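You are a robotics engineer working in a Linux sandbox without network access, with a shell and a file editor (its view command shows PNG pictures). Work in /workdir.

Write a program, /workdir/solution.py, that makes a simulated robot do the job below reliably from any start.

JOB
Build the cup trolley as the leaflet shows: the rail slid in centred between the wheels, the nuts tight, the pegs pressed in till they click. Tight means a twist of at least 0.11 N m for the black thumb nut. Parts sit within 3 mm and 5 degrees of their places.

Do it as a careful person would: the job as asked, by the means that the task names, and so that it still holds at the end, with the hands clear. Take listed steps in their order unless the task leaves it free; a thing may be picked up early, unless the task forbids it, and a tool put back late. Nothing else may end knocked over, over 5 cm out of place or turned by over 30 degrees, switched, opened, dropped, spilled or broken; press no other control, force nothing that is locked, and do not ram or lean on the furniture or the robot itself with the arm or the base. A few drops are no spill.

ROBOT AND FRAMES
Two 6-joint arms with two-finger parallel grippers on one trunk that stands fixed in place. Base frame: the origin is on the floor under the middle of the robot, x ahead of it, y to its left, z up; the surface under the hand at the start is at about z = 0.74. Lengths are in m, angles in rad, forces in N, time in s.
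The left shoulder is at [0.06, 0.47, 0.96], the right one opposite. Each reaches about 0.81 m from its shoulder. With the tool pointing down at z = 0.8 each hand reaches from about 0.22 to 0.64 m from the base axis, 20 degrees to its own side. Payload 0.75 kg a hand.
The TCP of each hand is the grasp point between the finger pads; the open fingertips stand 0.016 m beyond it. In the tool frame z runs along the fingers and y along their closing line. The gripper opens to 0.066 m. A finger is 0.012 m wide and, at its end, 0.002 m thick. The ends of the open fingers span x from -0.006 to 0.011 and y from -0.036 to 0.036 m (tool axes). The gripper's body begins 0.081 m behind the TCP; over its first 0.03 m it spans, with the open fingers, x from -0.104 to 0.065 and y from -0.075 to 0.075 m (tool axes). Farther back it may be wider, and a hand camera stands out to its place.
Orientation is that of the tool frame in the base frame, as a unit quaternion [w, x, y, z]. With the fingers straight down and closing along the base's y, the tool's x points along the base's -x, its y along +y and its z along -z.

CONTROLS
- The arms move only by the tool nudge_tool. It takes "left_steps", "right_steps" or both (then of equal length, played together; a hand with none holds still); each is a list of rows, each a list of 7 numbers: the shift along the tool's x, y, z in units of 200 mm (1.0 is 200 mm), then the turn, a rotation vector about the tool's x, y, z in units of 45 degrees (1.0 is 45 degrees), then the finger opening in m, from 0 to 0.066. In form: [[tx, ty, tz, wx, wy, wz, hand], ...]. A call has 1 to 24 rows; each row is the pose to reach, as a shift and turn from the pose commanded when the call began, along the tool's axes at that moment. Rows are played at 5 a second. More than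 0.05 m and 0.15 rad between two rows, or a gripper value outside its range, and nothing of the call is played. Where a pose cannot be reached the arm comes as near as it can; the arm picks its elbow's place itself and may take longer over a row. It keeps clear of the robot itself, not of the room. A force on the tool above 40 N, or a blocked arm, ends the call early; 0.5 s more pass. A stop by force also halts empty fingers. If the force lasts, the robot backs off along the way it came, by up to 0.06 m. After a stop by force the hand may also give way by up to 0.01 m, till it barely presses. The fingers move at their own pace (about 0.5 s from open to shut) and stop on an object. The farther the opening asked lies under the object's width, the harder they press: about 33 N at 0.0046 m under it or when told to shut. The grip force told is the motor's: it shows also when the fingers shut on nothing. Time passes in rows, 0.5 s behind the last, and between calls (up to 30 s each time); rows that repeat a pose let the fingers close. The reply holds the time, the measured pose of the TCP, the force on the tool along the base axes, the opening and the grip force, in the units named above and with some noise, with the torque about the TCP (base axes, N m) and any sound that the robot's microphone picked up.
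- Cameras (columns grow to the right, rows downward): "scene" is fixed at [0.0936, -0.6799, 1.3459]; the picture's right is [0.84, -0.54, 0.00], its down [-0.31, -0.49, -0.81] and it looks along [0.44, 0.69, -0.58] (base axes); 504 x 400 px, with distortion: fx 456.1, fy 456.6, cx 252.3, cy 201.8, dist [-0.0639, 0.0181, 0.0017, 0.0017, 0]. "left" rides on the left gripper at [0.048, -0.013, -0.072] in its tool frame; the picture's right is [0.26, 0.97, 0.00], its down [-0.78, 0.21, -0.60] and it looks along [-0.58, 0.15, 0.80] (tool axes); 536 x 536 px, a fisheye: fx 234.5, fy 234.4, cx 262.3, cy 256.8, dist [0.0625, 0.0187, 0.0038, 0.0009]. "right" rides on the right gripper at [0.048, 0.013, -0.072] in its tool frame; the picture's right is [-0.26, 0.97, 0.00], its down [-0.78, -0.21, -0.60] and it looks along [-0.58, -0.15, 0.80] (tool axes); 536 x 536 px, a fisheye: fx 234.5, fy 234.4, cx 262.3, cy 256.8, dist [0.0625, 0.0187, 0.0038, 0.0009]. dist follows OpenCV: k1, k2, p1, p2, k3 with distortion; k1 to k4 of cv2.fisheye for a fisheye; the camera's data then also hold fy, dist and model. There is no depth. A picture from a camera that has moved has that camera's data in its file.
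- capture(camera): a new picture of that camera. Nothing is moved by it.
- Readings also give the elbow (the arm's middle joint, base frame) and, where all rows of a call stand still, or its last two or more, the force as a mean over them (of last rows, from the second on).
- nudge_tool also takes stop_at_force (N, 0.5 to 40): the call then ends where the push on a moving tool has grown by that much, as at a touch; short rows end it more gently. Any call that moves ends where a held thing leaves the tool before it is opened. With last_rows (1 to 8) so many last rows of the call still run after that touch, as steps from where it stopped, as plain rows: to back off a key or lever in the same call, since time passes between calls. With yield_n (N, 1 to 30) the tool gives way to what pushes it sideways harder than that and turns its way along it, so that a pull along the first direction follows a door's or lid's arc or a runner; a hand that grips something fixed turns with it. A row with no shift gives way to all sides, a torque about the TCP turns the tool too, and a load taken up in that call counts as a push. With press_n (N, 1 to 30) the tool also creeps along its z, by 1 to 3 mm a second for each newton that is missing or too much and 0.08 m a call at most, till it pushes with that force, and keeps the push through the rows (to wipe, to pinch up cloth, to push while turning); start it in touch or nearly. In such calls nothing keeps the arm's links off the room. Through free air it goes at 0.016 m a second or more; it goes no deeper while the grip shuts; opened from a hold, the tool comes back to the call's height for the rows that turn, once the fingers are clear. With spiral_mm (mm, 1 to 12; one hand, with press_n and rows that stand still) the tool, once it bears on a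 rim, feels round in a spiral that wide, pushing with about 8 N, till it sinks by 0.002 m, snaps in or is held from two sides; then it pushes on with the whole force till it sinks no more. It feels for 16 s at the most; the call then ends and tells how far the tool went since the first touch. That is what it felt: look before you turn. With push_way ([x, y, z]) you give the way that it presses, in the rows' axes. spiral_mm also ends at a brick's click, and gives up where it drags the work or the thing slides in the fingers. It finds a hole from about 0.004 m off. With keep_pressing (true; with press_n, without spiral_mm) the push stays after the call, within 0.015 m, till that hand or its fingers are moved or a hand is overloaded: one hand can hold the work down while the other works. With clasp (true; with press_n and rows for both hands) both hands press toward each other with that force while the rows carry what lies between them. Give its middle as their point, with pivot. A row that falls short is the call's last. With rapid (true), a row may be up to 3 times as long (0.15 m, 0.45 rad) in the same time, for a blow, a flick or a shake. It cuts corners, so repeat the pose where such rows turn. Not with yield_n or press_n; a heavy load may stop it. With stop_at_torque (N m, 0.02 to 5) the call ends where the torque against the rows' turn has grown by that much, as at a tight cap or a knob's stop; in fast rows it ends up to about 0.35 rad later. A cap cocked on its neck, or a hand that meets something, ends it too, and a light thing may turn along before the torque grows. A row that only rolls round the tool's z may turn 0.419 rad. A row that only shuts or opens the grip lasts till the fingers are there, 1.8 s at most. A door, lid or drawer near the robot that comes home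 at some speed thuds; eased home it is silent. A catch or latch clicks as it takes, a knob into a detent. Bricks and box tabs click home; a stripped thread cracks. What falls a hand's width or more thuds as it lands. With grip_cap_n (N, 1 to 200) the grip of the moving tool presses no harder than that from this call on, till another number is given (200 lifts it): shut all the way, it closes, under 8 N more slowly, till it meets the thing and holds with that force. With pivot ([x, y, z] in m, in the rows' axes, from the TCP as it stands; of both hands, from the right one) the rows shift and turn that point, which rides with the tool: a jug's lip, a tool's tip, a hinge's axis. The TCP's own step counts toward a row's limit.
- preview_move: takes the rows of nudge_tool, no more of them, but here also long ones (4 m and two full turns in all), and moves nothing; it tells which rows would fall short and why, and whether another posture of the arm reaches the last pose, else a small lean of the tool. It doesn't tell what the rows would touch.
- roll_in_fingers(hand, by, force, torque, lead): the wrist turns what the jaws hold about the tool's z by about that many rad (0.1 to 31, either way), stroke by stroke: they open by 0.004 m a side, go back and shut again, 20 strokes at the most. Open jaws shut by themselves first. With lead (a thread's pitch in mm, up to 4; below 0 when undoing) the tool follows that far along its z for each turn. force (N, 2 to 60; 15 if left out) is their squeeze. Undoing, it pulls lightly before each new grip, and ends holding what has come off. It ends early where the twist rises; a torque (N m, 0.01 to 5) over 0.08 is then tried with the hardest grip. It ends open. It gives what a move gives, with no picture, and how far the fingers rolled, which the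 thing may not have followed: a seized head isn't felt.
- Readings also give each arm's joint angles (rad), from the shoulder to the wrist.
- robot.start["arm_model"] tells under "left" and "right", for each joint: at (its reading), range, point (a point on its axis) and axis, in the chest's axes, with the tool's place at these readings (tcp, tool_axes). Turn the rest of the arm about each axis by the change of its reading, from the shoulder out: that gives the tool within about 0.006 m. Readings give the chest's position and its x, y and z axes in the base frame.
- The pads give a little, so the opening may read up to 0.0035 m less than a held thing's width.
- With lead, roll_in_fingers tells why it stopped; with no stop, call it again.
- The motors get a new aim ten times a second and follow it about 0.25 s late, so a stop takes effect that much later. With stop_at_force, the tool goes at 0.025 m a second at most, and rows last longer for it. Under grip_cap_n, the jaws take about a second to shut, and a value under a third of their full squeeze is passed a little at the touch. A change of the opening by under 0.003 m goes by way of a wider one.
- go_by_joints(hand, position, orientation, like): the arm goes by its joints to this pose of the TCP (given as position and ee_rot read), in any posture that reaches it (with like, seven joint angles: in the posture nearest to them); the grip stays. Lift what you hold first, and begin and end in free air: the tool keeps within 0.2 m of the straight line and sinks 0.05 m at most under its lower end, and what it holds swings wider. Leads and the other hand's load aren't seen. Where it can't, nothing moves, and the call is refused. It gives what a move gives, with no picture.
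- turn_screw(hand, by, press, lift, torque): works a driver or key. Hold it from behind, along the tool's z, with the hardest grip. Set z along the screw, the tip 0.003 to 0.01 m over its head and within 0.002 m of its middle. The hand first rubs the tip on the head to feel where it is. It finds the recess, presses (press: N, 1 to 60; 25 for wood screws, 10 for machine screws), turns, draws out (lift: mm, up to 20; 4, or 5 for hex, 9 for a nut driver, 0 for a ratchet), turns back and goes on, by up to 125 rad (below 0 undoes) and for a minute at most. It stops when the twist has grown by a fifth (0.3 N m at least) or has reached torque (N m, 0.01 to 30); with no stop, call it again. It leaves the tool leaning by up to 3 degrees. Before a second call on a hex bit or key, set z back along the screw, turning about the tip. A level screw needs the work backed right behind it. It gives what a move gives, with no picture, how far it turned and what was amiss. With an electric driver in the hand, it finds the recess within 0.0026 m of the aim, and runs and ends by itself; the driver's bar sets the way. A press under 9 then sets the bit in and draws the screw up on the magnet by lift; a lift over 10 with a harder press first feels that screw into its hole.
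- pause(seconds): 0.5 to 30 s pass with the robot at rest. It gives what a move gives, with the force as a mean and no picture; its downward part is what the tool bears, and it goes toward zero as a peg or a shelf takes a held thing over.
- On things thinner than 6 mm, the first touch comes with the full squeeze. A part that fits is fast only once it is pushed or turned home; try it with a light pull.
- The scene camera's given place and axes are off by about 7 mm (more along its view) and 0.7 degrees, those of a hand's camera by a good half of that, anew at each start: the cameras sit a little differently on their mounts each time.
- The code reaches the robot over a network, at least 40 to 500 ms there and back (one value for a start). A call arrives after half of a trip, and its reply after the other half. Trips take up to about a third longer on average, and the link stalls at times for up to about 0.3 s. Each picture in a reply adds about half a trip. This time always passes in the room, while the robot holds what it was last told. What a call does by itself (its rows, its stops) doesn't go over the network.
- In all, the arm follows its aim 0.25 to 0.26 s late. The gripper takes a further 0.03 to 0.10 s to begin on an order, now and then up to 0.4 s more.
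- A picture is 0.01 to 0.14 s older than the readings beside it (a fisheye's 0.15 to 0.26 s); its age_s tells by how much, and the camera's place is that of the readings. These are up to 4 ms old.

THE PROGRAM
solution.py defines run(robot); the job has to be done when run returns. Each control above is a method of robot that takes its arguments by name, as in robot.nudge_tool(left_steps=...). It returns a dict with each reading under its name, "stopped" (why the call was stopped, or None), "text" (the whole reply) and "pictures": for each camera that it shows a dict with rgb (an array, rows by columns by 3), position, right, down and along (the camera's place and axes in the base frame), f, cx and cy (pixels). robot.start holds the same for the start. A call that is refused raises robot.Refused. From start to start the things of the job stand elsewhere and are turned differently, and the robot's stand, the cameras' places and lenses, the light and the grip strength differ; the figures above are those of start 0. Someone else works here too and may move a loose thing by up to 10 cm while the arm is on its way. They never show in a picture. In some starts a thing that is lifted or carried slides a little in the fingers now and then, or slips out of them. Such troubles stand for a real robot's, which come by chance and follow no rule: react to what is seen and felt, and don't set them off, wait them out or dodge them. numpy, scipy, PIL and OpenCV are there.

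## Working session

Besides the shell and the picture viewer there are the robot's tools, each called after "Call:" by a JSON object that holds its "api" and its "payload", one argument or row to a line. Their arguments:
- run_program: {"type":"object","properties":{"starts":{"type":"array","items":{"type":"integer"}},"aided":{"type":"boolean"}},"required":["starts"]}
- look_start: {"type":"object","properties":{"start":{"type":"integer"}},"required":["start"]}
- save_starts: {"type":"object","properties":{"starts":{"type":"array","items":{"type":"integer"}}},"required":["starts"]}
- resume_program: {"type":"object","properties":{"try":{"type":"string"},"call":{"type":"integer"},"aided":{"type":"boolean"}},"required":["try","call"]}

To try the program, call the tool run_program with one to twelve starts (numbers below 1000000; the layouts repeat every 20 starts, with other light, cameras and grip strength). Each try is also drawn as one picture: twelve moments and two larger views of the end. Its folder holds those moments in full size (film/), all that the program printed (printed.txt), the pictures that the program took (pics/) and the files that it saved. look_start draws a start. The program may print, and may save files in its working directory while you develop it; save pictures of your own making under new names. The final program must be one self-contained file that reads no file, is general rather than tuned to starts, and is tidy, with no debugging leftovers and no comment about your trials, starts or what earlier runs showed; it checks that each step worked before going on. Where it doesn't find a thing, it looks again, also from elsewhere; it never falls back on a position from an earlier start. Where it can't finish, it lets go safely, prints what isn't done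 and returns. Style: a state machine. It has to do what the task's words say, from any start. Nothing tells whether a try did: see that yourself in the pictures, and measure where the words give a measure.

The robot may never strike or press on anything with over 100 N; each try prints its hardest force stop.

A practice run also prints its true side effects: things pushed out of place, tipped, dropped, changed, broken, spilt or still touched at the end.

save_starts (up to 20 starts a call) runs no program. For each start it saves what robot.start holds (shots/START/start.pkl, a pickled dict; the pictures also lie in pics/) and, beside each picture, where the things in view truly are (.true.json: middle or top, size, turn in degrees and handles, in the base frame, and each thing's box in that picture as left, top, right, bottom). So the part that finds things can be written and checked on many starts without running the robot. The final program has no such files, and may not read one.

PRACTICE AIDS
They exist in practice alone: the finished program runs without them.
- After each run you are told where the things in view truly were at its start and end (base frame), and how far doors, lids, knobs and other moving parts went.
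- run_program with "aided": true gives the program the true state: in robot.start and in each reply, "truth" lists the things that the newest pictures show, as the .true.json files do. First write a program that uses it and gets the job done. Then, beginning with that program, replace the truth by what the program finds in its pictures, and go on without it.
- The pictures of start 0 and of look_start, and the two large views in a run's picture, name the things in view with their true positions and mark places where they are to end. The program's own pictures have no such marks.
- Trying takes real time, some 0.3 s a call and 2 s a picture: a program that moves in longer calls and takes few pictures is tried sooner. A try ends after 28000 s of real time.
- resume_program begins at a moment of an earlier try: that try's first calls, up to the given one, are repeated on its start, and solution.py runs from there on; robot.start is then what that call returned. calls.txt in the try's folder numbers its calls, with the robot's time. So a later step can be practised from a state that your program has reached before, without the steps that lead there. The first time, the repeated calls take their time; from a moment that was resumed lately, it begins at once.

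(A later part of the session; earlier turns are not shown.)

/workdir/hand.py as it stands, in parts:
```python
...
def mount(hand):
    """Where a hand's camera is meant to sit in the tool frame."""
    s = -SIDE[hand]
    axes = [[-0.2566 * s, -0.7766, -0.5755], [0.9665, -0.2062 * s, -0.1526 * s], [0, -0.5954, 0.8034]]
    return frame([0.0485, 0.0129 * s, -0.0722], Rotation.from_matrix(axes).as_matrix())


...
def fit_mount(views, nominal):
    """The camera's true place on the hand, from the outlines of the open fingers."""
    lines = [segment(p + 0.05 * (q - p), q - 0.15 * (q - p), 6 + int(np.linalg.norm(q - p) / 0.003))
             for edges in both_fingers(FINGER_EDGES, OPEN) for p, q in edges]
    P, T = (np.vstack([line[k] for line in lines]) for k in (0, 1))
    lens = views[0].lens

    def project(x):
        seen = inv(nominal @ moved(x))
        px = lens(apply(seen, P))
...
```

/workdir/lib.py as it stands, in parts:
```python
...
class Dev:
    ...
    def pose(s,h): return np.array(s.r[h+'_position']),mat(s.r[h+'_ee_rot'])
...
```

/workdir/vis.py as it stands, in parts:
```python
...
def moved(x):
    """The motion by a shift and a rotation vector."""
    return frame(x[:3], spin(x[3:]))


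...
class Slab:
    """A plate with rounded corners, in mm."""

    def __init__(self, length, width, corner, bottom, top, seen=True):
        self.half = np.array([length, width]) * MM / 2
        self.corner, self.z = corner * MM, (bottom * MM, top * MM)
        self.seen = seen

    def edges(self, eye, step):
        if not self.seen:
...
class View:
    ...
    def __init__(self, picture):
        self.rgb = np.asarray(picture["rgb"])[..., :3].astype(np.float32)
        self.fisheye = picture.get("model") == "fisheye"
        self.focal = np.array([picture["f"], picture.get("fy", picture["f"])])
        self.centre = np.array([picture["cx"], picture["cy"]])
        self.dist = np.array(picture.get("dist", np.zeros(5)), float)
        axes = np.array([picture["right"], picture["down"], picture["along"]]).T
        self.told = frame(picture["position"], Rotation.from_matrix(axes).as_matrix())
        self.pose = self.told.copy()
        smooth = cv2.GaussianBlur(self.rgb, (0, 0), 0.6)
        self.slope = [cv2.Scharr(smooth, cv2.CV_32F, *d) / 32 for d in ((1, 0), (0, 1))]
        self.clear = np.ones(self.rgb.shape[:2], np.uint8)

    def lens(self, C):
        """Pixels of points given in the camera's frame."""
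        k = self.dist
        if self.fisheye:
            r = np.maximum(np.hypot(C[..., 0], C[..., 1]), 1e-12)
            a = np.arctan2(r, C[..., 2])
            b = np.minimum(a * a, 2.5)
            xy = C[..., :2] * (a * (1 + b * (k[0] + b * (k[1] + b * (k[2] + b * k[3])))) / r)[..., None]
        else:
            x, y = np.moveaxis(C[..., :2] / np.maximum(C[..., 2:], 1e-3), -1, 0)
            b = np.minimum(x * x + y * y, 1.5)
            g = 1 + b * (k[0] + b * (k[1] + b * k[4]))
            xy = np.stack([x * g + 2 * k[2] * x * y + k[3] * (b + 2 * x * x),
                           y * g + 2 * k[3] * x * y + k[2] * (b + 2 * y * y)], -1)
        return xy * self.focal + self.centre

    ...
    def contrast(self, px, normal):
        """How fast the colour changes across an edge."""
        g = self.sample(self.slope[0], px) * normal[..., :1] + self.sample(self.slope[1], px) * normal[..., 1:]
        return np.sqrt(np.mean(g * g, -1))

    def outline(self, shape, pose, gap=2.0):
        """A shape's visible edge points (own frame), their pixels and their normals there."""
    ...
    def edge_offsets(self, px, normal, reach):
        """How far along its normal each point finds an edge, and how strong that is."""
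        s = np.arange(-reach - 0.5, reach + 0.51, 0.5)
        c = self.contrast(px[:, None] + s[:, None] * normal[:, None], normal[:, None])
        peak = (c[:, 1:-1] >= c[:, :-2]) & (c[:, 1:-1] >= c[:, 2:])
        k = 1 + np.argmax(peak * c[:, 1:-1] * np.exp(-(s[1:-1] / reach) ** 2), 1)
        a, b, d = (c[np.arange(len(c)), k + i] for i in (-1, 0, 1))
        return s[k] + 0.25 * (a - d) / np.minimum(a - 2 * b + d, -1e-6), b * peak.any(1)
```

```bash
cd /workdir && cp vis.py tools/vis_old.py && cp det.py tools/det_old.py && mkdir -p src && cat > src/geo.py <<'E'
import cv2
import numpy as np
from scipy.linalg import block_diag
from scipy.spatial.transform import Rotation

MM = 1e-3
DEG = np.pi / 180
UP = np.array([0.0, 0.0, 1.0])
TABLE = 0.74


# ---------------------------------------------------------------- geometry

def spin(v):
    return cv2.Rodrigues(np.asarray(v, float))[0]


def turn_of(R):
    return Rotation.from_matrix(R).as_rotvec()


def rot_z(a):
    c, s = np.cos(a), np.sin(a)
    return np.array([[c, -s, 0], [s, c, 0], [0, 0, 1]])


def rot_y(a):
    c, s = np.cos(a), np.sin(a)
    return np.array([[c, 0, s], [0, 1, 0], [-s, 0, c]])


def frame(p=(0, 0, 0), R=None):
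    T = np.eye(4)
    T[:3, 3] = p
    if R is not None:
        T[:3, :3] = R
    return T


def moved(x):
    """The motion by a shift and a rotation vector."""
    return frame(x[:3], spin(x[3:]))


def nudged(T, x):
    """A pose shifted, and turned about its own origin, in its parent's axes."""
    return frame(T[:3, 3] + x[:3], spin(x[3:]) @ T[:3, :3])


def gap(A, B):
    """The shift and turn that take pose A to pose B, in their parent's axes."""
    return np.r_[B[:3, 3] - A[:3, 3], turn_of(B[:3, :3] @ A[:3, :3].T)]


def raised(T, dz):
    return frame(T[:3, 3] + dz * UP, T[:3, :3])


def on_table(x, y, yaw=0.0):
    return frame((x, y, TABLE), rot_z(yaw))


def yaw_of(T):
    return np.arctan2(T[1, 0], T[0, 0])


def inv(T):
    return frame(-T[:3, :3].T @ T[:3, 3], T[:3, :3].T)


def apply(T, P):
    return np.asarray(P) @ T[:3, :3].T + T[:3, 3]


def norm(v):
    return np.linalg.norm(v, axis=-1)


def unit(v):
    return v / np.maximum(norm(v), 1e-12)[..., None]


def wrapped(a, period=2 * np.pi):
    return (a + period / 2) % period - period / 2


def ramp(x, a, b):
    return np.clip((x - a) / (b - a), 0, 1)


def segment(p, q, n):
    """Points along a straight edge, and its direction at each."""
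    s = (np.arange(n)[:, None] + 0.5) / max(n, 1)
    return p + s * (q - p), np.tile(unit(q - p), (n, 1))


def between(p, d, low, high):
    """Where lines p + t d enter and leave a range."""
    d = np.where(np.abs(d) < 1e-9, 1e-9, d)
    a, b = (low - p) / d, (high - p) / d
    return np.minimum(a, b), np.maximum(a, b)


# ---------------------------------------------------------------- solids

SKIN = 0.2 * MM


class Round:
    """A turned solid: (radius, height) pairs from the bottom up, and circles drawn on it, in mm."""

    def __init__(self, profile, rims=()):
        self.profile = np.array(profile, float).reshape(-1, 2) * MM
        self.rims = np.array(rims, float).reshape(-1, 2) * MM

    @staticmethod
    def ring(r, z, step):
        a = np.linspace(0, 2 * np.pi, max(12, int(2 * np.pi * r / step)), endpoint=False)
        out = np.c_[np.cos(a), np.sin(a), 0 * a]
        return r * out + z * UP, np.c_[-out[:, 1], out[:, 0], 0 * a], out

    def edges(self, eye, step):
        found = [self.ring(r, z, step)[:2] for r, z in self.rims]
        if not len(self.profile):
            return found
        chain = np.r_[[[0, self.profile[0, 1]]], self.profile, [[0, self.profile[-1, 1]]]]
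        way = unit(np.diff(chain, axis=0))
        for k, (r, z) in enumerate(self.profile):
            P, T, out = self.ring(r, z, step)
            front = [np.sum((w[1] * out - w[0] * UP) * (eye - P), 1) > 0 for w in way[k:k + 2]]
            found.append((P[front[0] != front[1]], T[front[0] != front[1]]))
        for (r0, z0), (r1, z1) in zip(self.profile, self.profile[1:]):
            c = (r0 + (r1 - r0) * (eye[2] - z0) / max(z1 - z0, 1e-9)) / max(norm(eye[:2]), 1e-9)
            n = int(np.hypot(r1 - r0, z1 - z0) / step)
            if abs(c) < 1 and n:
                for a in np.arctan2(eye[1], eye[0]) + np.array([1, -1]) * np.arccos(c):
                    out = np.array([np.cos(a), np.sin(a), 0])
                    found.append(segment(r0 * out + z0 * UP, r1 * out + z1 * UP, n))
        return found

    def hides(self, P, D, skin):
        hit = np.zeros(len(P), bool)
        nearest = -np.sum(P[:, :2] * D[:, :2], 1) / np.maximum(np.sum(D[:, :2] ** 2, 1), 1e-12)
        for (r0, z0), (r1, z1) in zip(self.profile, self.profile[1:]):
            if z1 - z0 < 2 * SKIN:
                continue
            t0, t1 = between(P[:, 2], D[:, 2], z0 + skin, z1 - skin)
            t0, t1 = np.maximum(t0, 0), np.minimum(t1, 1)
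            for t in (t0, t1, np.clip(nearest, t0, np.maximum(t0, t1))):
                r = r0 + (r1 - r0) * ramp(P[:, 2] + t * D[:, 2], z0, z1)
                hit |= (t0 < t1) & (norm(P[:, :2] + t[:, None] * D[:, :2]) < r - skin)
        return hit

    def distance(self, P):
        """How far points lie beside or above the solid."""
        near = np.full(P.shape[:-1], np.inf)
        for (r0, z0), (r1, z1) in zip(self.profile, self.profile[1:]):
            near = np.minimum(near, np.maximum(norm(P[..., :2]) - max(r0, r1), P[..., 2] - z1))
        return near


class Slab:
    """A plate with rounded corners, in mm."""

    def __init__(self, length, width, corner, bottom, top):
        self.half = np.array([length, width]) * MM / 2
        self.corner, self.z = corner * MM, (bottom * MM, top * MM)

    def edges(self, eye, step):
        inner = self.half - self.corner
        P, out = [], []
        for k, (sx, sy) in enumerate(((1, 1), (-1, 1), (-1, -1), (1, -1))):
            n = int(self.corner * np.pi / 2 / step)
            a = (k + (np.arange(n) + 0.5) / max(n, 1)) * np.pi / 2
            arc = np.c_[np.cos(a), np.sin(a)]
            side = np.array([-np.sin(k * np.pi / 2), np.cos(k * np.pi / 2)])
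            p, q = inner * (sx, sy), inner * ((-sx, sy) if k % 2 == 0 else (sx, -sy))
            line = segment(p, q, int(norm(q - p) / step))[0]
            P += [p + self.corner * arc, line + self.corner * side]
            out += [arc, np.tile(side, (len(line), 1))]
        P, out = np.vstack(P), np.vstack(out)
        front = np.sum(out * (eye[:2] - P), 1) > 0
        T = np.c_[-out[:, 1], out[:, 0], 0 * front]
        found = []
        for z, face in ((self.z[0], eye[2] < self.z[0]), (self.z[1], eye[2] > self.z[1])):
            keep = front != face
            found.append((np.c_[P[keep], np.full(keep.sum(), z)], T[keep]))
        return found

    def hides(self, P, D, skin):
        hit = np.zeros(len(P), bool)
        for cut in ((self.corner * 0.6, 0), (0, self.corner * 0.6)):
            high = np.r_[self.half - cut, self.z[1]] - skin
            low = np.r_[cut - self.half, self.z[0]] + skin
            t0, t1 = between(P, D, low, high)
            hit |= np.maximum(t0.max(1), 0) < np.minimum(t1.min(1), 1)
        return hit

    def distance(self, P):
        """How far points lie beside or above the solid."""
        beside = np.abs(P[..., :2]) - self.half
        return np.maximum(norm(np.maximum(beside, 0)) + np.minimum(beside.max(-1), 0), P[..., 2] - self.z[1])


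class Shape:
    """Solids, each at its own place."""

    def __init__(self, *solids):
        self.solids = [s if isinstance(s, tuple) else (s, np.eye(4)) for s in solids]

    def joined(self, other, place):
        return Shape(*self.solids, *[(s, place @ T) for s, T in other.solids])

    def hides(self, P, eye, skin=SKIN):
        hit = np.zeros(len(P), bool)
        for solid, T in self.solids:
            hit |= solid.hides(apply(inv(T), P), (eye - P) @ T[:3, :3], skin)
        return hit

    def distance(self, P):
        return np.min([solid.distance(apply(inv(T), P)) for solid, T in self.solids], 0)

    def contour(self, eye, step):
        """The edges that an eye sees, as points and tangents."""
        found = [(apply(T, P), D @ T[:3, :3].T) for solid, T in self.solids
                 for P, D in solid.edges(apply(inv(T), eye), step)]
        P, D = (np.vstack([edge[k] for edge in found]) for k in (0, 1))
        keep = ~self.hides(P, eye)
        return P[keep], D[keep]
E
cat > src/kit.py <<'E'
from geo import *


# ---------------------------------------------------------------- the kit

STUDS = MM * np.array([(56, 26, 0), (56, -26, 0), (-56, 26, 0), (-56, -26, 0)])
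PEG_HOLES = MM * np.array([(0, 41, 0), (35.5, -20.5, 0), (-35.5, -20.5, 0)])


def make_shapes(g):
    stud = [Round([(g['ar'], g['pt']), (g['ar'], g['ah'] - 0.7), (g['ar'] - 0.7, g['ah'])]),
            Round([(g['tr'], g['ah']), (g['tr'], g['th'] - 0.7), (g['tr'] - 0.7, g['th'])])]
    studs = STUDS / (56, 26, 1) * (g['sx'], g['sy'], 1)
    holes = MM * np.array([(0, g['p0'], 0), (g['p1x'], g['p1y'], 0), (-g['p1x'], g['p1y'], 0)])
    return {
        "plate": Shape(Slab(g['pl'], g['pw'], g['pc'], g['pb'], g['pt']), *[(s, frame(p)) for p in studs for s in stud]),
        "spacer": Shape(Round([(g['sr'], 0), (g['sr'], g['sh'])], [(g['sb'], g['sh'])])),
        "wheel": Shape(Round([(g['wr2'], 16 - g['wz']), (g['wr'], 8 - g['wf']), (g['wr'], 8 + g['wf']), (g['wr2'], g['wz'])]),
                       Round([], [(g['hub'], g['hz']), (g['wb'], g['bz'])])),
        "rail": Shape(Slab(g['rl'], g['rw'], 0, g['rb'], g['rt'])),
        "deck": Shape(Slab(g['dl'], g['dw'], g['dc'], g['db'], g['dt']),
                      Round([(g['br'], g['dt']), (g['br'], g['bh'] - 1), (g['br'] - 1, g['bh'])]),
                      *[(Round([], [(g['hr'], g['dt'])]), frame(p)) for p in studs],
                      *[(Round([], [(g['pr'], g['dt'])]), frame(p)) for p in holes]),
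        "nut": Shape(Round([(g['nr'] - 1, g['nb']), (g['nr'], g['nb'] + 1), (g['nr'], g['nh'] - 1), (g['nr'] - 1, g['nh'])])),
        "pad": Shape(Round([(g['cr'], g['cb']), (g['cr'], g['ch'])])),
        "holder": Shape(Slab(g['ol'], g['ow'], g['oc'], 0, g['ot'])),
        "peg": Shape(Round([(g['gr'], g['gb']), (g['gr'], g['gh'] - 1.5), (g['gr'] - 1.5, g['gh'])])),
    }


G = dict(pl=150, pw=84, pc=8, pb=0, pt=10, sx=56, sy=26, ar=4.9, ah=35, tr=2.75, th=56, sr=8.4, sb=5.4, sh=9,
         wr=18, wr2=12, wf=1.6, wz=13.7, hub=10.6, hz=16, wb=5.8, bz=16, rl=220, rw=19.4, rb=0.3, rt=19.7,
         dl=150, dw=102, dc=9, db=1, dt=10, br=19.7, bh=24, hr=3.4, pr=3.2, p0=41, p1x=35.5, p1y=-20.5,
         nr=9.8, nb=0, nh=14, cr=28, cb=0, ch=17, ol=100, ow=38, oc=3, ot=13, gr=6, gb=13, gh=62)
SHAPES = make_shapes(G)
COUNT = {"plate": 1, "spacer": 4, "wheel": 4, "rail": 1, "deck": 1, "nut": 4, "pad": 1, "holder": 1, "peg": 3}
E
cat > src/cam.py <<'E'
from kit import *


# ---------------------------------------------------------------- pictures

SIDE = {"left": 1, "right": -1}
OPEN = 0.066

FINGER_EDGES = MM * np.array([
    [[-0.60, -0.07, 15.64], [-25.41, 6.70, -53.14]], [[9.10, 0.09, 15.52], [-0.60, -0.07, 15.64]],
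    [[9.12, 2.57, 14.94], [18.41, 22.00, -31.09]], [[2.95, 1.86, -1.55], [-16.00, 6.98, -54.48]],
    [[2.94, 2.08, -3.18], [11.09, 6.18, -44.78]], [[-18.08, 7.64, -59.06], [-18.10, 7.64, -70.94]]])
FINGER_HULLS = [
    MM * np.array([[-0.6, 0, 15.6], [9.1, 0, 15.6], [9.1, 2.6, 15], [-0.6, 2.6, 15], [20, 25, -38.5],
                   [20, 4.7, -38.5], [-25.4, 6.7, -53], [-25.4, 9, -53], [-23, 7.5, -59], [20, 25, -59]]),
    MM * np.array([[x, y, z] for y in (5.5, 25) for x, z in (
        (20, -38.5), (24.5, -41), (27.5, -45.5), (27.5, -52), (20.5, -71), (-18, -71))])]
SLIDE_HULL = MM * np.array([[x, y, z] for x in (-40, 21) for y in (-60, 60) for z in (-71, -85)])


def both_fingers(P, opening):
    return [(P + [0, opening / 2, 0]) * [1, s, 1] for s in (-1, 1)]


def nominal_mount(hand):
    """Where a hand's camera is meant to sit in the tool frame."""
    s = -SIDE[hand]
    axes = [[-0.2566 * s, -0.7766, -0.5755], [0.9665, -0.2062 * s, -0.1526 * s], [0, -0.5954, 0.8034]]
    return frame([0.0485, 0.0129 * s, -0.0722], Rotation.from_matrix(axes).as_matrix())


class View:
    """A hand camera's picture, with its fisheye lens and its pose."""

    def __init__(self, picture):
        self.rgb = np.asarray(picture["rgb"])[..., :3].astype(np.float32)
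        self.focal = np.array([picture["f"], picture.get("fy", picture["f"])])
        self.centre = np.array([picture["cx"], picture["cy"]])
        self.dist = np.array(picture["dist"], float)
        axes = np.array([picture["right"], picture["down"], picture["along"]]).T
        self.pose = frame(picture["position"], Rotation.from_matrix(axes).as_matrix())
        smooth = cv2.GaussianBlur(self.rgb, (0, 0), 0.6)
        self.slope = [cv2.Scharr(smooth, cv2.CV_32F, *d) / 32 for d in ((1, 0), (0, 1))]
        self.clear = np.ones(self.rgb.shape[:2], np.uint8)

    def lens(self, C):
        """Pixels of points given in the camera's frame."""
        k, r = self.dist, np.maximum(np.hypot(C[..., 0], C[..., 1]), 1e-12)
        a = np.arctan2(r, C[..., 2])
        b = np.minimum(a * a, 2.5)
        scale = a * (1 + b * (k[0] + b * (k[1] + b * (k[2] + b * k[3])))) / r
        return C[..., :2] * scale[..., None] * self.focal + self.centre

    def pixels(self, P):
        return self.lens(apply(inv(self.pose), P))

    def project(self, seen, P, T):
        """Pixels and normals of edge points, whose frame the camera sees at a given pose."""
        px = self.lens(apply(seen, P))
        along = unit(self.lens(apply(seen, P + 1e-4 * T)) - px)
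        return px, np.c_[-along[:, 1], along[:, 0]]

    def pull(self, P, normal):
        """How far pixels move along their normals when points move along the base axes."""
        px = self.pixels(P)
        return np.stack([np.sum((self.pixels(P + d) - px) * normal, 1) for d in 1e-5 * np.eye(3)], 1) / 1e-5

    @staticmethod
    def sample(image, px):
        shape, flat = np.shape(px)[:-1], np.asarray(px, np.float32).reshape(-1, 2)
        padded = np.r_[flat, np.zeros((256 - len(flat) % 256, 2), np.float32)]
        out = cv2.remap(image, padded.reshape(-1, 256, 2), None, cv2.INTER_LINEAR)
        return out.reshape((-1,) + image.shape[2:])[:len(flat)].reshape(shape + image.shape[2:])

    def shows(self, px):
        return self.sample(self.clear, px) > 0

    def contrast(self, px, normal):
        """How fast the colour changes across an edge."""
        g = self.sample(self.slope[0], px) * normal[..., :1] + self.sample(self.slope[1], px) * normal[..., 1:]
        return np.sqrt(np.mean(g * g, -1))

    def edge_offsets(self, px, normal, reach):
        """How far along its normal each point finds an edge, and how strong that is."""
        s = np.arange(-reach - 0.5, reach + 0.51, 0.5)
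        c = self.contrast(px[:, None] + s[:, None] * normal[:, None], normal[:, None])
        peak = (c[:, 1:-1] >= c[:, :-2]) & (c[:, 1:-1] >= c[:, 2:])
        k = 1 + np.argmax(peak * c[:, 1:-1] * np.exp(-(s[1:-1] / reach) ** 2), 1)
        a, b, d = (c[np.arange(len(c)), k + i] for i in (-1, 0, 1))
        return s[k] + np.clip(0.25 * (a - d) / np.minimum(a - 2 * b + d, -1e-6), -0.5, 0.5), b * peak.any(1)

    def mask_hand(self, mount, opening):
        """Marks which pixels look past the hand."""
        clear = np.zeros(self.rgb.shape[:2], np.uint8)
        cv2.circle(clear, tuple(int(c) for c in self.centre), 293, 1, -1)
        for hull in [h for piece in FINGER_HULLS for h in both_fingers(piece, opening)] + [SLIDE_HULL]:
            C = apply(inv(mount), hull)
            C[:, 2] = np.maximum(C[:, 2], MM)
            C = unit(C[cv2.convexHull((C[:, :2] / C[:, 2:]).astype(np.float32), returnPoints=False)[:, 0]])
            rim = np.vstack([segment(p, q, 40)[0] for p, q in zip(C, np.roll(C, -1, 0))])
            cv2.fillPoly(clear, [np.round(self.lens(rim)).astype(np.int32)], 0)
        self.clear = cv2.erode(clear, cv2.getStructuringElement(cv2.MORPH_ELLIPSE, (7, 7)), borderValue=0)


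def fit_mount(views, nominal):
    """The camera's true place on the hand, from the outlines of the open fingers."""
    lines = [segment(p + 0.05 * (q - p), q - 0.15 * (q - p), 6 + int(norm(q - p) / (3 * MM)))
             for edges in both_fingers(FINGER_EDGES, OPEN) for p, q in edges]
    P, T = (np.vstack([line[k] for line in lines]) for k in (0, 1))

    def project(x):
        return views[0].project(inv(nominal @ moved(x)), P, T)

    side = np.arange(-7.5, 7.6, 0.75)
    shifts = MM * np.stack(np.meshgrid(side, side, np.arange(-18, 18.1, 1.5)), -1).reshape(-1, 3)
    px, normal = views[0].lens(apply(inv(nominal), P) - shifts[:, None]), project(np.zeros(6))[1]
    x = np.r_[shifts[np.argmax(sum(np.sqrt(view.contrast(px, normal)).sum(1) for view in views))], 0, 0, 0]
    prior = np.diag(1 / np.array([2 * MM, 2 * MM, 4.7 * MM] + [0.25 * DEG] * 3) ** 2)
    for reach in (6, 5, 4, 3, 2, 2, 2):
        px, normal = project(x)
        J = np.array([np.sum((project(x + d)[0] - px) * normal, 1) for d in 1e-5 * np.eye(6)]).T / 1e-5
        H, b = prior.copy(), -prior @ x
        for view in views:
            offset, strength = view.edge_offsets(px, normal, reach)
            w = 3 * np.minimum(strength / 8, 1) ** 2 / (1 + (4 * offset / reach) ** 2) / len(views)
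            H, b = H + J.T @ (w[:, None] * J), b + J.T @ (w * offset)
        x = x + np.linalg.solve(H, b)
    return nominal @ moved(x)
E
cat > src/det.py <<'E'
from cam import *


# ---------------------------------------------------------------- finding parts by colour

BENCH = np.array([(0.16, -0.60), (0.80, 0.52)])
CELL = 2 * MM
LOOKS = {  # outline in mm, height of its widest face in mm, turns to try
    "nut": ((19.5, 19.5), 13, 0), "spacer": ((17, 17), 9, 0), "wheel": ((36, 36), 9, 0), "pad": ((56, 56), 16, 0),
    "deck": ((150, 102), 9, 24), "plate": ((150, 84), 9, 24), "rail": ((220, 20), 16, 48), "holder": ((100, 38), 13, 24)}


def bench_grid(low=BENCH[0], high=BENCH[1], cell=CELL):
    return np.dstack(np.meshgrid(*[np.arange(a, b, cell) for a, b in zip(low, high)], indexing="ij"))


def at_height(xy, z):
    return np.concatenate([xy, np.full(xy.shape[:-1] + (1,), TABLE + z)], -1)


def colours(view, tint=None):
    """Per pixel: lightness, warmth and yellowness, each measured from the bare table's; and the table's own."""
    L = np.log(cv2.GaussianBlur(view.rgb, (0, 0), 0.7) + 12)
    F = np.dstack([L[..., 1], L[..., 0] - L[..., 2], L[..., 1] - (L[..., 0] + L[..., 2]) / 2])
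    px = view.pixels(at_height(bench_grid((0.28, -0.36), (0.62, 0.34), 8 * MM), 0))
    table = view.sample(F, px[view.shows(px)])
    base = np.median(table, 0) if tint is None else tint
    for _ in range(3):
        like = np.all(np.abs(table - base) < (0.8, 0.06, 0.025), 1)
        base = np.median(table[like], 0) if like.sum() > 20 else base
    small, clear = F[2::4, 2::4], view.clear[2::4, 2::4] > 0
    bare = (clear & np.all(np.abs(small - base) < (0.45, 0.05, 0.02), -1)).astype(np.float32)
    local = (cv2.GaussianBlur(small * bare[..., None], (0, 0), 9) + 0.01 * base) / (
        cv2.GaussianBlur(bare, (0, 0), 9)[..., None] + 0.01)
    return F - cv2.resize(local.astype(np.float32), F.shape[1::-1]), base


def classes(colour):
    """How much colours look like each of the materials on the table."""
    light, warm, yellow = np.moveaxis(colour, -1, 0)
    return dict(
        table=ramp(np.abs(warm + 0.005), 0.085, 0.045) * ramp(light, -1.2, -0.8),
        tape=ramp(yellow, 0.04, 0.1),
        grey=ramp(warm, -0.04, -0.09) * ramp(warm, -0.55, -0.4),
        dark=ramp(light, -0.45, -0.8) * ramp(np.abs(warm + 0.1), 0.45, 0.3),
        dim=ramp(light, 0.1, -0.3),
        light=ramp(light, -0.15, 0.1),
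        blue=ramp(warm, -0.3, -0.5),
        wood=ramp(warm, 0.1, 0.25) * ramp(yellow, 0.12, 0.07) * ramp(yellow, -0.1, -0.04),
        yellow=ramp(warm, 0.2, 0.35) * ramp(yellow, 0.06, 0.12))


def band(size, yaw, inner, outer, cell):
    """A kernel over what lies between two margins round an outline (mm)."""
    step = cell / MM
    n = int(((max(size) if yaw is None else np.hypot(*size)) / 2 + outer) / step) + 1
    g = np.dstack(np.meshgrid(*[np.arange(-n, n + 1) * step] * 2, indexing="ij"))
    d = norm(g) - size[0] / 2 if yaw is None else np.max(np.abs(g @ rot_z(yaw)[:2, :2]) - np.array(size) / 2, -1)
    k = ramp(d, inner - step / 2, inner + step / 2) * ramp(d, outer + step / 2, outer - step / 2)
    return (k / k.sum()).astype(np.float32)


class Plan:
    """A view's colours laid out as maps of level planes over the table."""

    def __init__(self, view, low=BENCH[0], high=BENCH[1]):
        self.view, self.xy, self.levels = view, bench_grid(low, high), {}

    def level(self, mm):
        if mm not in self.levels:
            view = self.view
            C = apply(inv(view.pose), at_height(self.xy, mm * MM)).astype(np.float32)
            px = view.lens(C)
            sharp = np.sum(C * C, -1) < 0.8 * (view.pose[2, 3] - TABLE)
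            self.levels[mm] = dict(classes(view.sample(view.colours, px)), seen=1.0 * (view.shows(px) & sharp))
        return self.levels[mm]

    def tests(self, kind):
        """What a kind of part shows within and round its outline: (map, inner margin, outer margin)."""
        low, top = self.level(0), self.level(LOOKS[kind][1])
        bare = np.max([np.maximum(m["table"], m["tape"]) for m in (low, top)], 0)
        if kind == "nut":
            return [(top["dark"], -6, -2), (bare, 2.5, 7)]
        if kind == "spacer":
            return [(top["grey"] * (1 - 0.8 * top["dark"]), -3, -1), (bare, 3, 7)]
        if kind == "wheel":
            return [(top["grey"], -12, -4), (top["light"], -6, -2), (bare, 3, 7)]
        if kind == "pad":
            return [(top["wood"], -99, -2), (1 - top["wood"] * low["wood"], 2, 8), (bare, 3, 8)]
        if kind == "deck":
            return [(top["blue"], -99, -2), (top["blue"], -10, -2), (1 - top["blue"] * low["blue"], 2, 8)]
        if kind == "plate":
            body = np.maximum(top["grey"] * (0.6 + 0.4 * top["dim"]), top["dark"])
            return [(body, -99, -2), (body, -8, -2), (bare, 3, 9)]
        if kind == "rail":
            return [(top["grey"] * (1 - 0.6 * top["dark"]), -99, -2), (bare, 2, 9)]
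        return [(np.maximum(top["wood"], 0.9 * top["yellow"]), -99, -2), (bare, 3, 9)]

    def find(self, kind, least):
        """Places where a kind of part shows, as (score, pose), the best first."""
        size, height, turns = LOOKS[kind]
        skip = 2 if turns else 1

        def thinned(image):
            return cv2.blur(image.astype(np.float32), (2 * skip - 1,) * 2)[::skip, ::skip]

        seen = self.level(height)["seen"]
        tests = [(thinned(values * seen), inner, outer) for values, inner, outer in self.tests(kind)]
        seen, xy = thinned(seen), self.xy[::skip, ::skip]
        yaws = np.arange(turns) * np.pi / turns if turns else [None]
        scores = np.ones((len(yaws),) + seen.shape, np.float32)
        for score, yaw in zip(scores, yaws):
            for values, inner, outer in tests:
                k = band(size, yaw, inner, outer, CELL * skip)
                mean, part = (cv2.filter2D(m, -1, k, borderType=cv2.BORDER_CONSTANT) for m in (values, seen))
                score *= mean / np.maximum(part, 0.7)
                if score.max() < 0.8 * least:
                    break
        score, found = scores.max(0), []
        while score.max() > least and len(found) < 12:
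            at = np.unravel_index(score.argmax(), score.shape)
            away = norm(xy - xy[at])
            w = np.maximum(score - 0.85 * score[at], 0) * (away < 6 * MM * skip)
            x, y = np.tensordot(w, xy, 2) / w.sum()
            found.append((float(score[at]), on_table(x, y, yaws[scores[:, at[0], at[1]].argmax()] or 0.0)))
            score[away < 0.9 * max(size) * MM] = 0
        return found
E
cat > tools/du.py <<'E'
import sys; sys.path.insert(0,'/workdir/src')
import pickle, numpy as np, cv2, time, glob
np.set_printoptions(linewidth=200,suppress=True,precision=2)
NAME={'black axle plate':'plate','blue trolley deck':'deck','white rail wheel':'wheel','aluminium spacer':'spacer','black thumb nut':'nut','cork cup pad':'pad','slotted aluminium rail':'rail','yellow cup peg':'peg'}
def caps(run):
    return [e for e in pickle.load(open(f'/workdir/runs/{run}/log.pkl','rb')) if e['kind']=='cap']
def crop(v,c,half,sc,pts=(),gain=1.0,gamma=1.0):
    M=np.array([[sc,0,-(c[0]-half)*sc],[0,sc,-(c[1]-half)*sc]],float)
    im=cv2.warpAffine(v.rgb[...,::-1].copy(),M,(int(2*half*sc),)*2,flags=cv2.INTER_CUBIC)
    im=(np.clip(im*gain/255,0,1)**gamma*255).astype(np.uint8).copy()
    cols=[(0,0,255),(0,255,0),(255,0,255),(255,255,0)]
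    for k,P in enumerate(pts):
        for p in np.reshape(P,(-1,2)):
            q=M@[p[0],p[1],1]
            if abs(q).max()<5000: cv2.circle(im,(int(round(q[0]*8)),int(round(q[1]*8))),8 if sc>2.5 else 4,cols[k%4],-1,cv2.LINE_AA,3)
    return im
def grid(ims,cols,out):
    H=max(i.shape[0] for i in ims);W=max(i.shape[1] for i in ims); rows=(len(ims)+cols-1)//cols
    M=np.zeros((rows*H,cols*W,3),np.uint8)
    for k,i in enumerate(ims): M[k//cols*H:k//cols*H+i.shape[0],k%cols*W:k%cols*W+i.shape[1]]=i
    cv2.imwrite(out,M)
def alltruth(s):
    import json
    T={}
    for c in ['scene','left','right']:
        for t in json.load(open(f'/workdir/shots/{s%20}/pics/000_{c}.true.json'))['things']:
            if t['name'] in NAME: T[(t['name'],tuple(t['centre']))]=t
    return list(T.values())
E
```

```text
(no output)
```

```bash
cd /workdir && cat > src/kin.py <<'E'
from det import *


# ---------------------------------------------------------------- arm geometry

UPPER_ARM, FOREARM, HAND = np.array([0.05955, 0, 0.3]), 0.3, 0.1998
DOWN = np.diag([-1.0, 1.0, -1.0])


def shoulder(hand):
    return np.array([0.06, 0.47 * SIDE[hand], 0.96])


def forward(hand, q):
    """The tool's pose for waist, shoulder, elbow, forearm roll, wrist pitch and twist."""
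    waist = rot_z(q[0])
    fore = waist @ rot_y(q[1] + q[2])
    R = fore @ rot_z(q[3]) @ rot_y(q[4]) @ rot_z(q[5])
    return frame(shoulder(hand) + waist @ rot_y(q[1]) @ UPPER_ARM + fore[:, 2] * FOREARM + R[:, 2] * HAND, R)


def wrist(hand, T):
    return T[:3, 3] - T[:3, 2] * HAND - shoulder(hand)


def inverse(hand, T):
    """The joint angles for a pose of the tool, or for the nearest one that the arm reaches."""
    w, upper, lean = wrist(hand, T), norm(UPPER_ARM), np.arctan2(UPPER_ARM[0], UPPER_ARM[2])
    bend = np.arccos(np.clip((w @ w - upper ** 2 - FOREARM ** 2) / (2 * upper * FOREARM), -1, 1))
    lift = np.arctan2(norm(w[:2]), w[2]) - np.arctan2(FOREARM * np.sin(bend), upper + FOREARM * np.cos(bend))
    waist = np.arctan2(w[1], w[0])
    M = (rot_z(waist) @ rot_y(lift + bend)).T @ T[:3, :3]
    return np.array([waist, lift - lean, bend + lean, np.arctan2(M[1, 2], M[0, 2]),
                     np.arccos(np.clip(M[2, 2], -1, 1)), np.arctan2(M[2, 1], -M[2, 0])])


def jacobian(hand, q):
    T = forward(hand, q)
    return np.array([gap(T, forward(hand, q + d)) for d in 1e-6 * np.eye(6)]).T / 1e-6


def pointing(p, heading, tilt=0.0):
    """A pose with the fingers down, or tilted from there toward a heading."""
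    return frame(p, rot_z(heading) @ rot_y(-tilt) @ DOWN)


def bearing(hand, p):
    d = np.asarray(p)[:2] - shoulder(hand)[:2]
    return np.arctan2(d[1], d[0])


class Calibration:
    """How an arm's true joints and camera differ from what it reads."""

    def __init__(self, hand):
        self.hand, self.mount = hand, nominal_mount(hand)
        self.errors, self.slip = np.zeros(8), np.zeros(6)

    def prior(self):
        middle = (0.42, 0.15 * SIDE[self.hand], 0.85)
        q = inverse(self.hand, pointing(middle, bearing(self.hand, middle)))
        J = jacobian(self.hand, q)[:3] @ self.effects(q)
        spread = np.array([2.0, 2.0, 2.0, 3.0, 3.0, 2.5, 1.0, 1.0]) * DEG
        return np.linalg.inv(np.diag(spread ** -2) + J.T @ J / (5 * MM) ** 2)

    def effects(self, q):
        """Joint changes per error: six offsets, and the sag of shoulder and elbow under their load."""
        fore = np.sin(q[1] + q[2])
        sag = np.zeros((6, 2))
        sag[1, 0], sag[2, 1] = np.sin(q[1] + 0.2) + 0.6 * fore - 1.2, fore - 1
        return np.c_[np.eye(6), sag]

    def tool(self, q, slip=None):
        """The true pose of the tool at a reading of the joints."""
        return nudged(forward(self.hand, q + self.effects(q) @ self.errors), self.slip if slip is None else slip)

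    def reading(self, T):
        """What the joints read when the tool is truly at a pose."""
        q = inverse(self.hand, nudged(T, -self.slip))
        return q - self.effects(q) @ self.errors
E
cat > src/world.py <<'E'
from kin import *


# ---------------------------------------------------------------- what is known of the table

SLIP = np.array([0.8 * MM] * 3 + [0.2 * DEG] * 3)
LOOSE = np.array([0.03, 0.03, 0.3])


class Part:
    """A thing of the kit, or several that are joined."""

    def __init__(self, kind, pose):
        self.kind, self.pose, self.shape = kind, pose, SHAPES[kind]
        self.scores = []

    @property
    def xy(self):
        return self.pose[:2, 3]

    def state(self):
        return np.r_[self.xy, yaw_of(self.pose)]

    def distance(self, P):
        return self.shape.distance(apply(inv(self.pose), P))


class Outline:
    """The edge points of a part that a view shows."""

    def __init__(self, view, part, others=(), spacing=2.5):
        self.view, self.part = view, part
        eye = view.pose[:3, 3]
        step = spacing * norm(part.pose[:3, 3] - eye) / view.focal[0]
        P, T = part.shape.contour(apply(inv(part.pose), eye), step)
        W = apply(part.pose, P)
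        keep = view.shows(view.pixels(W))
        for other in others:
            if other is not part and keep.any() and self.may_hide(other, W[keep], eye):
                back = inv(other.pose)
                keep[keep] = ~other.shape.hides(apply(back, W[keep]), apply(back, eye), -0.5 * MM)
        self.P, self.T = P[keep], T[keep]

    @staticmethod
    def may_hide(other, W, eye):
        radius = 0.03 if other.kind in ("nut", "spacer", "wheel") else 0.125
        return norm(np.cross(unit(W - eye), other.pose[:3, 3] - eye)).min() < radius

    def project(self):
        return self.view.project(inv(self.view.pose) @ self.part.pose, self.P, self.T)

    def measure(self, reach):
        """World points, their normals in the picture, the edges' offsets from them, and weights."""
        px, normal = self.project()
        offset, strength = self.view.edge_offsets(px, normal, reach)
        w = 4 * ramp(strength, 1.5, 9) / (1 + (3 * offset / reach) ** 2) ** 2 * min(1, np.sqrt(30 / len(px)))
        return apply(self.part.pose, self.P), normal, offset, w

    def support(self):
        """The share of the points that lie on an edge."""
        if not len(self.P):
            return 0.0
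        offset, strength = self.view.edge_offsets(*self.project(), 2)
        return float(np.mean(ramp(strength, 1.5, 4) * ramp(np.abs(offset), 1.4, 0.7)))


class Mark:
    """Where a view's colours showed a part."""

    def __init__(self, view, kind, score, pose):
        self.view, self.kind, self.score, self.part = view, kind, score, None
        size, height, turns = LOOKS[kind]
        self.P = MM * np.array([(x * size[0] / 3, 0, height) for x in ((-1, 1) if turns else (0,))])
        self.rays = unit(apply(inv(view.pose) @ pose, self.P))

    def pose(self):
        """The part's place by the view's present pose."""
        eye, D = self.view.pose[:3, 3], self.rays @ self.view.pose[:3, :3].T
        W = eye + D * ((TABLE + self.P[0, 2] - eye[2]) / D[:, 2:])
        return on_table(*W.mean(0)[:2], np.arctan2(*(W[-1] - W[0])[1::-1]))

    def measure(self, reach):
        W, px = apply(self.part.pose, self.P), self.view.lens(self.rays)
        miss = min((px[::way] - self.view.pixels(W) for way in (1, -1)), key=np.linalg.norm)
        w = (0.25 if len(W) > 1 else 1.0) / (1 + (norm(miss) / reach) ** 2)
        return np.repeat(W, 2, 0), np.tile(np.eye(2), (len(W), 1)), miss.ravel(), np.repeat(w, 2)


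class World:
    """The parts on the table and both arms' errors, estimated together from the pictures."""

    def __init__(self):
        self.arms = {hand: Calibration(hand) for hand in SIDE}
        self.parts = []
        self.cov = block_diag(*[arm.prior() for arm in self.arms.values()])
        self.mean, self.fitted = self.state(), None

    def state(self):
        return np.concatenate([arm.errors for arm in self.arms.values()] + [part.state() for part in self.parts])

    def slot(self, part):
        return 16 + 3 * self.parts.index(part) + np.arange(3)

    def of_kind(self, kind):
        return [part for part in self.parts if part.kind == kind]

    def add(self, part, spread=LOOSE):
        """Puts a part on the map at its present pose, or anew if it is there already."""
        if part in self.parts:
            self.remove(part)
        self.parts.append(part)
        self.mean, self.cov = np.r_[self.mean, part.state()], block_diag(self.cov, np.diag(np.square(spread)))
        return part

    def remove(self, part):
        keep = np.delete(np.arange(len(self.mean)), self.slot(part))
        self.mean, self.cov = self.mean[keep], self.cov[np.ix_(keep, keep)]
        self.parts.remove(part)

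    def locate(self, view):
        arm = self.arms[view.hand]
        view.tool = arm.tool(view.q, view.slip)
        view.pose = view.tool @ arm.mount

    def solve(self, views, clues, reaches):
        """Fits arms, parts and the views' own small errors to marks or outlines."""
        n, known = len(self.mean), np.linalg.inv(self.cov)
        prior = block_diag(known, *[np.diag(SLIP ** -2)] * len(views))
        joints = [jacobian(v.hand, v.q) @ self.arms[v.hand].effects(v.q) for v in views]
        for reach in reaches:
            drift = self.state() - self.mean
            drift[18::3] = wrapped(drift[18::3])
            H, b = prior.copy(), -prior @ np.concatenate([drift] + [view.slip for view in views])
            for clue in clues:
                view, part, k = clue.view, clue.part, views.index(clue.view)
                W, normal, offset, w = clue.measure(reach)
                g = view.pull(W, normal)
                by_tool = -np.c_[g, np.cross(W - view.tool[:3, 3], g)]
                J = np.c_[by_tool @ joints[k], g[:, :2], np.cross(W - part.pose[:3, 3], g)[:, 2], by_tool]
                at = np.r_[8 * list(SIDE).index(view.hand) + np.arange(8), self.slot(part), n + 6 * k + np.arange(6)]
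                H[np.ix_(at, at)] += J.T @ (w[:, None] * J)
                b[at] += J.T @ (w * offset)
            x = np.linalg.solve(H, b)
            for arm, step in zip(self.arms.values(), x[:16].reshape(2, 8)):
                arm.errors = arm.errors + step
            for part, step in zip(self.parts, x[16:n].reshape(-1, 3)):
                part.pose = nudged(part.pose, np.r_[step[:2], 0, 0, 0, step[2]])
            for view, step in zip(views, x[n:].reshape(-1, 6)):
                view.slip = view.slip + step
                self.locate(view)
            self.fitted = H

    def commit(self):
        """Takes the last fit as what is known from now on."""
        n = len(self.mean)
        wander = np.r_[np.full(16, 0.01 * DEG), np.tile([0.05 * MM, 0.05 * MM, 0.03 * DEG], len(self.parts))]
        self.mean, self.cov = self.state(), np.linalg.inv(self.fitted)[:n, :n] + np.diag(wander ** 2)

    def outlines(self, view, held=()):
        """The outlines of all parts that a view shows well enough."""
        eye = view.pose[:3, 3]
        near = [part for part in self.parts if norm(part.pose[:3, 3] - eye) < (0.3 if part.kind == "spacer" else 0.45)]
        found = [Outline(view, part, self.parts + list(held)) for part in near]
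        return [outline for outline in found if len(outline.P) >= 8]
E
cat > tools/cal3.py <<'E'
import sys; sys.path.insert(0,'/workdir/tools')
from du import *
import world
from world import *
import kit
from scipy.spatial import cKDTree
R=pickle.load(open('/workdir/v/cal1.pkl','rb'))
def load(k):
    out,objs=R[k]; s=out[0]['s']; C=[c for c in caps(f'006_start{s}') if c['cam']!='scene']; W=World(); V=[]
    for n,T in objs: W.add(Part(NAME[n],T),[0.5*MM,0.5*MM,0.5*DEG])
    for o in out:
        if o['n']<4 or o['tag']=='play' and len(V) and V[-1].tag=='play': continue
        h=o['h']; v=View(C[o['idx']]['pic']); v.tag=o['tag']; v.hand=h; W.arms[h].mount=o['M']; v.mask_hand(o['M'],OPEN); v.q=inverse(h,o['read']); v.true=o['true']; V.append(v)
    for h in SIDE:
        VV=[v for v in V if v.hand==h]
        if VV: W.arms[h].errors[:6]=np.median([inverse(h,v.true)-v.q for v in VV],0)
    for v in V: v.slip=gap(W.arms[v.hand].tool(v.q),v.true); W.locate(v)
    return W,V
if __name__=='__main__':
    world.SLIP=SLIP*5; res=[]
    for k in range(8):
        W,V=load(k); t=time.time(); O=[o for v in V for o in W.outlines(v)]; t1=time.time(); W.solve(V,O,(3,2.5,2,2,2,2))
        sup={kind:np.round(np.percentile([o.support() for o in O if o.part.kind==kind],[10,50]),2).tolist() for kind in set(o.part.kind for o in O)}
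        print(k,len(V),len(O),round(t1-t,1),round(time.time()-t1,1),sup)
        res.append(dict(parts=[(p.kind,p.pose) for p in W.parts],views=[(v.hand,v.q,v.tool,v.tag) for v in V]))
    pickle.dump(res,open('/workdir/v/cal3.pkl','wb'))
E
time OMP_NUM_THREADS=1 python3 tools/cal3.py
```

```text
0 13 90 0.2 0.3 {'rail': [0.74, 0.79], 'wheel': [0.55, 0.62], 'nut': [0.84, 0.94], 'deck': [0.81, 0.91], 'pad': [0.81, 0.88], 'spacer': [0.88, 0.92], 'plate': [0.71, 0.77]}
1 23 174 0.5 0.5 {'rail': [0.46, 0.65], 'wheel': [0.63, 0.79], 'plate': [0.65, 0.73], 'deck': [0.81, 0.9], 'pad': [0.77, 0.95], 'spacer': [0.78, 0.84], 'nut': [0.74, 0.88]}
2 21 154 0.4 0.5 {'rail': [0.73, 0.92], 'wheel': [0.59, 0.72], 'nut': [0.71, 0.84], 'deck': [0.89, 0.9], 'pad': [0.76, 0.82], 'spacer': [0.79, 0.85], 'plate': [0.59, 0.64]}
3 24 182 0.5 0.5 {'rail': [0.72, 0.91], 'wheel': [0.6, 0.74], 'plate': [0.62, 0.71], 'deck': [0.9, 0.92], 'pad': [0.77, 0.88], 'spacer': [0.53, 0.83], 'nut': [0.73, 0.87]}
4 19 152 0.4 0.5 {'rail': [0.46, 0.76], 'wheel': [0.61, 0.77], 'plate': [0.64, 0.72], 'deck': [0.86, 0.91], 'pad': [0.79, 0.85], 'spacer': [0.76, 0.86], 'nut': [0.81, 0.93]}
5 19 132 0.3 0.4 {'rail': [0.48, 0.86], 'wheel': [0.66, 0.81], 'plate': [0.64, 0.72], 'deck': [0.87, 0.91], 'pad': [0.76, 0.94], 'spacer': [0.63, 0.85], 'nut': [0.77, 0.91]}
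6 25 194 0.5 0.6 {'rail': [0.52, 0.91], 'wheel': [0.54, 0.66], 'nut': [0.7, 0.83], 'deck': [0.86, 0.91], 'pad': [0.79, 0.89], 'spacer': [0.72, 0.86], 'plate': [0.58, 0.7]}
7 25 190 0.5 0.6 {'rail': [0.52, 0.95], 'wheel': [0.65, 0.76], 'plate': [0.67, 0.77], 'deck': [0.86, 0.91], 'pad': [0.71, 0.92], 'spacer': [0.79, 0.86], 'nut': [0.71, 0.9]}
real	0m9.149s
user	0m7.993s
sys	0m0.669s
```

```bash
cd /workdir && cat > tools/cal4.py <<'E'
import sys; sys.path.insert(0,'/workdir/tools')
from cal3 import *
KEYS=dict(plate='pl pw pc pb pt sx sy ar ah tr th',spacer='sr sb sh',wheel='wr wr2 wf wz hub hz wb bz',rail='rl rw rb rt',deck='dl dw dc db dt br bh hr pr p0 p1x p1y',nut='nr nb nh',pad='cr cb ch')
def dims(O,G,KEYS,reach=2,far=0.25):
    S=make_shapes(G); out={}
    for kind,keys in KEYS.items():
        keys=keys.split(); S2=[make_shapes(dict(G,**{k:G[k]+0.1}))[kind] for k in keys]; H=np.eye(len(keys))*2; b=np.zeros(len(keys))
        for o in O:
            v=o.view; d=norm(o.part.pose[:3,3]-v.pose[:3,3])
            if o.part.kind!=kind or d>far: continue
            W,N,off,w=o.measure(reach); px=v.pixels(W); seen=inv(v.pose)@o.part.pose; J=[]
            for s2 in S2:
                p2,n2=v.project(seen,*s2.contour(inv(seen)[:3,3],0.6*d/234))
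                dd,ii=cKDTree(np.c_[p2,2*n2]).query(np.c_[px,2*N]); J.append(np.where(dd<1,np.sum((p2[ii]-px)*(n2[ii]+N)/2,1)/0.1,0))
            J=np.array(J).T
            # let each sighting shift freely in the picture a little
            J=np.c_[J,N]; A=J.T@(w[:,None]*J); A[-2:,-2:]+=np.eye(2)*25; c=J.T@(w*off); K=A[:-2,-2:]@np.linalg.inv(A[-2:,-2:])
            H+=A[:-2,:-2]-K@A[-2:,:-2]; b+=c[:-2]-K@c[-2:]
        x=np.linalg.solve(H,b)
        for k,d in zip(keys,x): G[k]+=float(np.clip(d,-1,1))
if __name__=='__main__':
    world.SLIP=SLIP*5; D=[load(k) for k in range(8)]
    for it in range(7):
        S=make_shapes(G); OO=[]
        for W,V in D:
            for p in W.parts: p.shape=S[p.kind]
            O=[o for v in V for o in W.outlines(v)]; W.solve(V,O,(3,2.5,2,2) if it==0 else (2,2)); OO+=O
        dims(OO,G,KEYS); 
        if it in (3,6): print({k:round(v,2) for k,v in G.items()})
    pickle.dump([dict(parts=[(p.kind,p.pose) for p in W.parts],views=[(v.hand,v.q,v.tool,v.tag) for v in V]) for W,V in D],open('/workdir/v/cal3.pkl','wb'))
    ims=[]
    for kind in KEYS:
        oo=sorted([o for o in OO if o.part.kind==kind and len(o.P)>20],key=lambda o:-len(o.P))
        for o in oo[:12:4]:
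            px=o.project()[0]; half=max(np.ptp(px,axis=0).max()/2+6,20); ims.append(crop(o.view,(px.max(0)+px.min(0))/2,half,135/half,[px],gamma=0.7))
    grid(ims,7,'/workdir/v/a.png')
E
time OMP_NUM_THREADS=1 python3 tools/cal4.py
```

```text
{'pl': 150.75, 'pw': 84.41, 'pc': 8.81, 'pb': 3.29, 'pt': 10.01, 'sx': 56.27, 'sy': 25.98, 'ar': 4.85, 'ah': 35.79, 'tr': 2.81, 'th': 55.05, 'sr': 8.28, 'sb': 5.28, 'sh': 8.57, 'wr': 18.09, 'wr2': 12.17, 'wf': 0.36, 'wz': 13.87, 'hub': 10.72, 'hz': 15.25, 'wb': 5.52, 'bz': 14.7, 'rl': 219.75, 'rw': 18.98, 'rb': -0.35, 'rt': 20.32, 'dl': 150.86, 'dw': 101.88, 'dc': 9.42, 'db': 1.79, 'dt': 9.83, 'br': 19.68, 'bh': 23.64, 'hr': 3.2, 'pr': 3.02, 'p0': 41.13, 'p1x': 35.92, 'p1y': -20.73, 'nr': 9.97, 'nb': 2.29, 'nh': 12.71, 'cr': 27.78, 'cb': -1.35, 'ch': 16.43, 'ol': 100, 'ow': 38, 'oc': 3, 'ot': 13, 'gr': 6, 'gb': 13, 'gh': 62}
{'pl': 150.61, 'pw': 84.32, 'pc': 8.86, 'pb': 3.56, 'pt': 10.08, 'sx': 56.29, 'sy': 25.94, 'ar': 4.82, 'ah': 36.52, 'tr': 2.85, 'th': 54.87, 'sr': 8.27, 'sb': 5.27, 'sh': 8.35, 'wr': 18.07, 'wr2': 12.18, 'wf': 0.26, 'wz': 13.88, 'hub': 10.78, 'hz': 14.9, 'wb': 5.5, 'bz': 14.52, 'rl': 219.67, 'rw': 18.85, 'rb': -0.5, 'rt': 20.34, 'dl': 150.84, 'dw': 101.94, 'dc': 9.47, 'db': 2.01, 'dt': 10.03, 'br': 19.69, 'bh': 23.64, 'hr': 3.19, 'pr': 2.99, 'p0': 41.08, 'p1x': 35.91, 'p1y': -20.79, 'nr': 9.96, 'nb': 2.25, 'nh': 12.66, 'cr': 27.73, 'cb': -1.81, 'ch': 16.09, 'ol': 100, 'ow': 38, 'oc': 3, 'ot': 13, 'gr': 6, 'gb': 13, 'gh': 62}
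real	0m57.539s
user	0m55.620s
sys	0m1.678s
```

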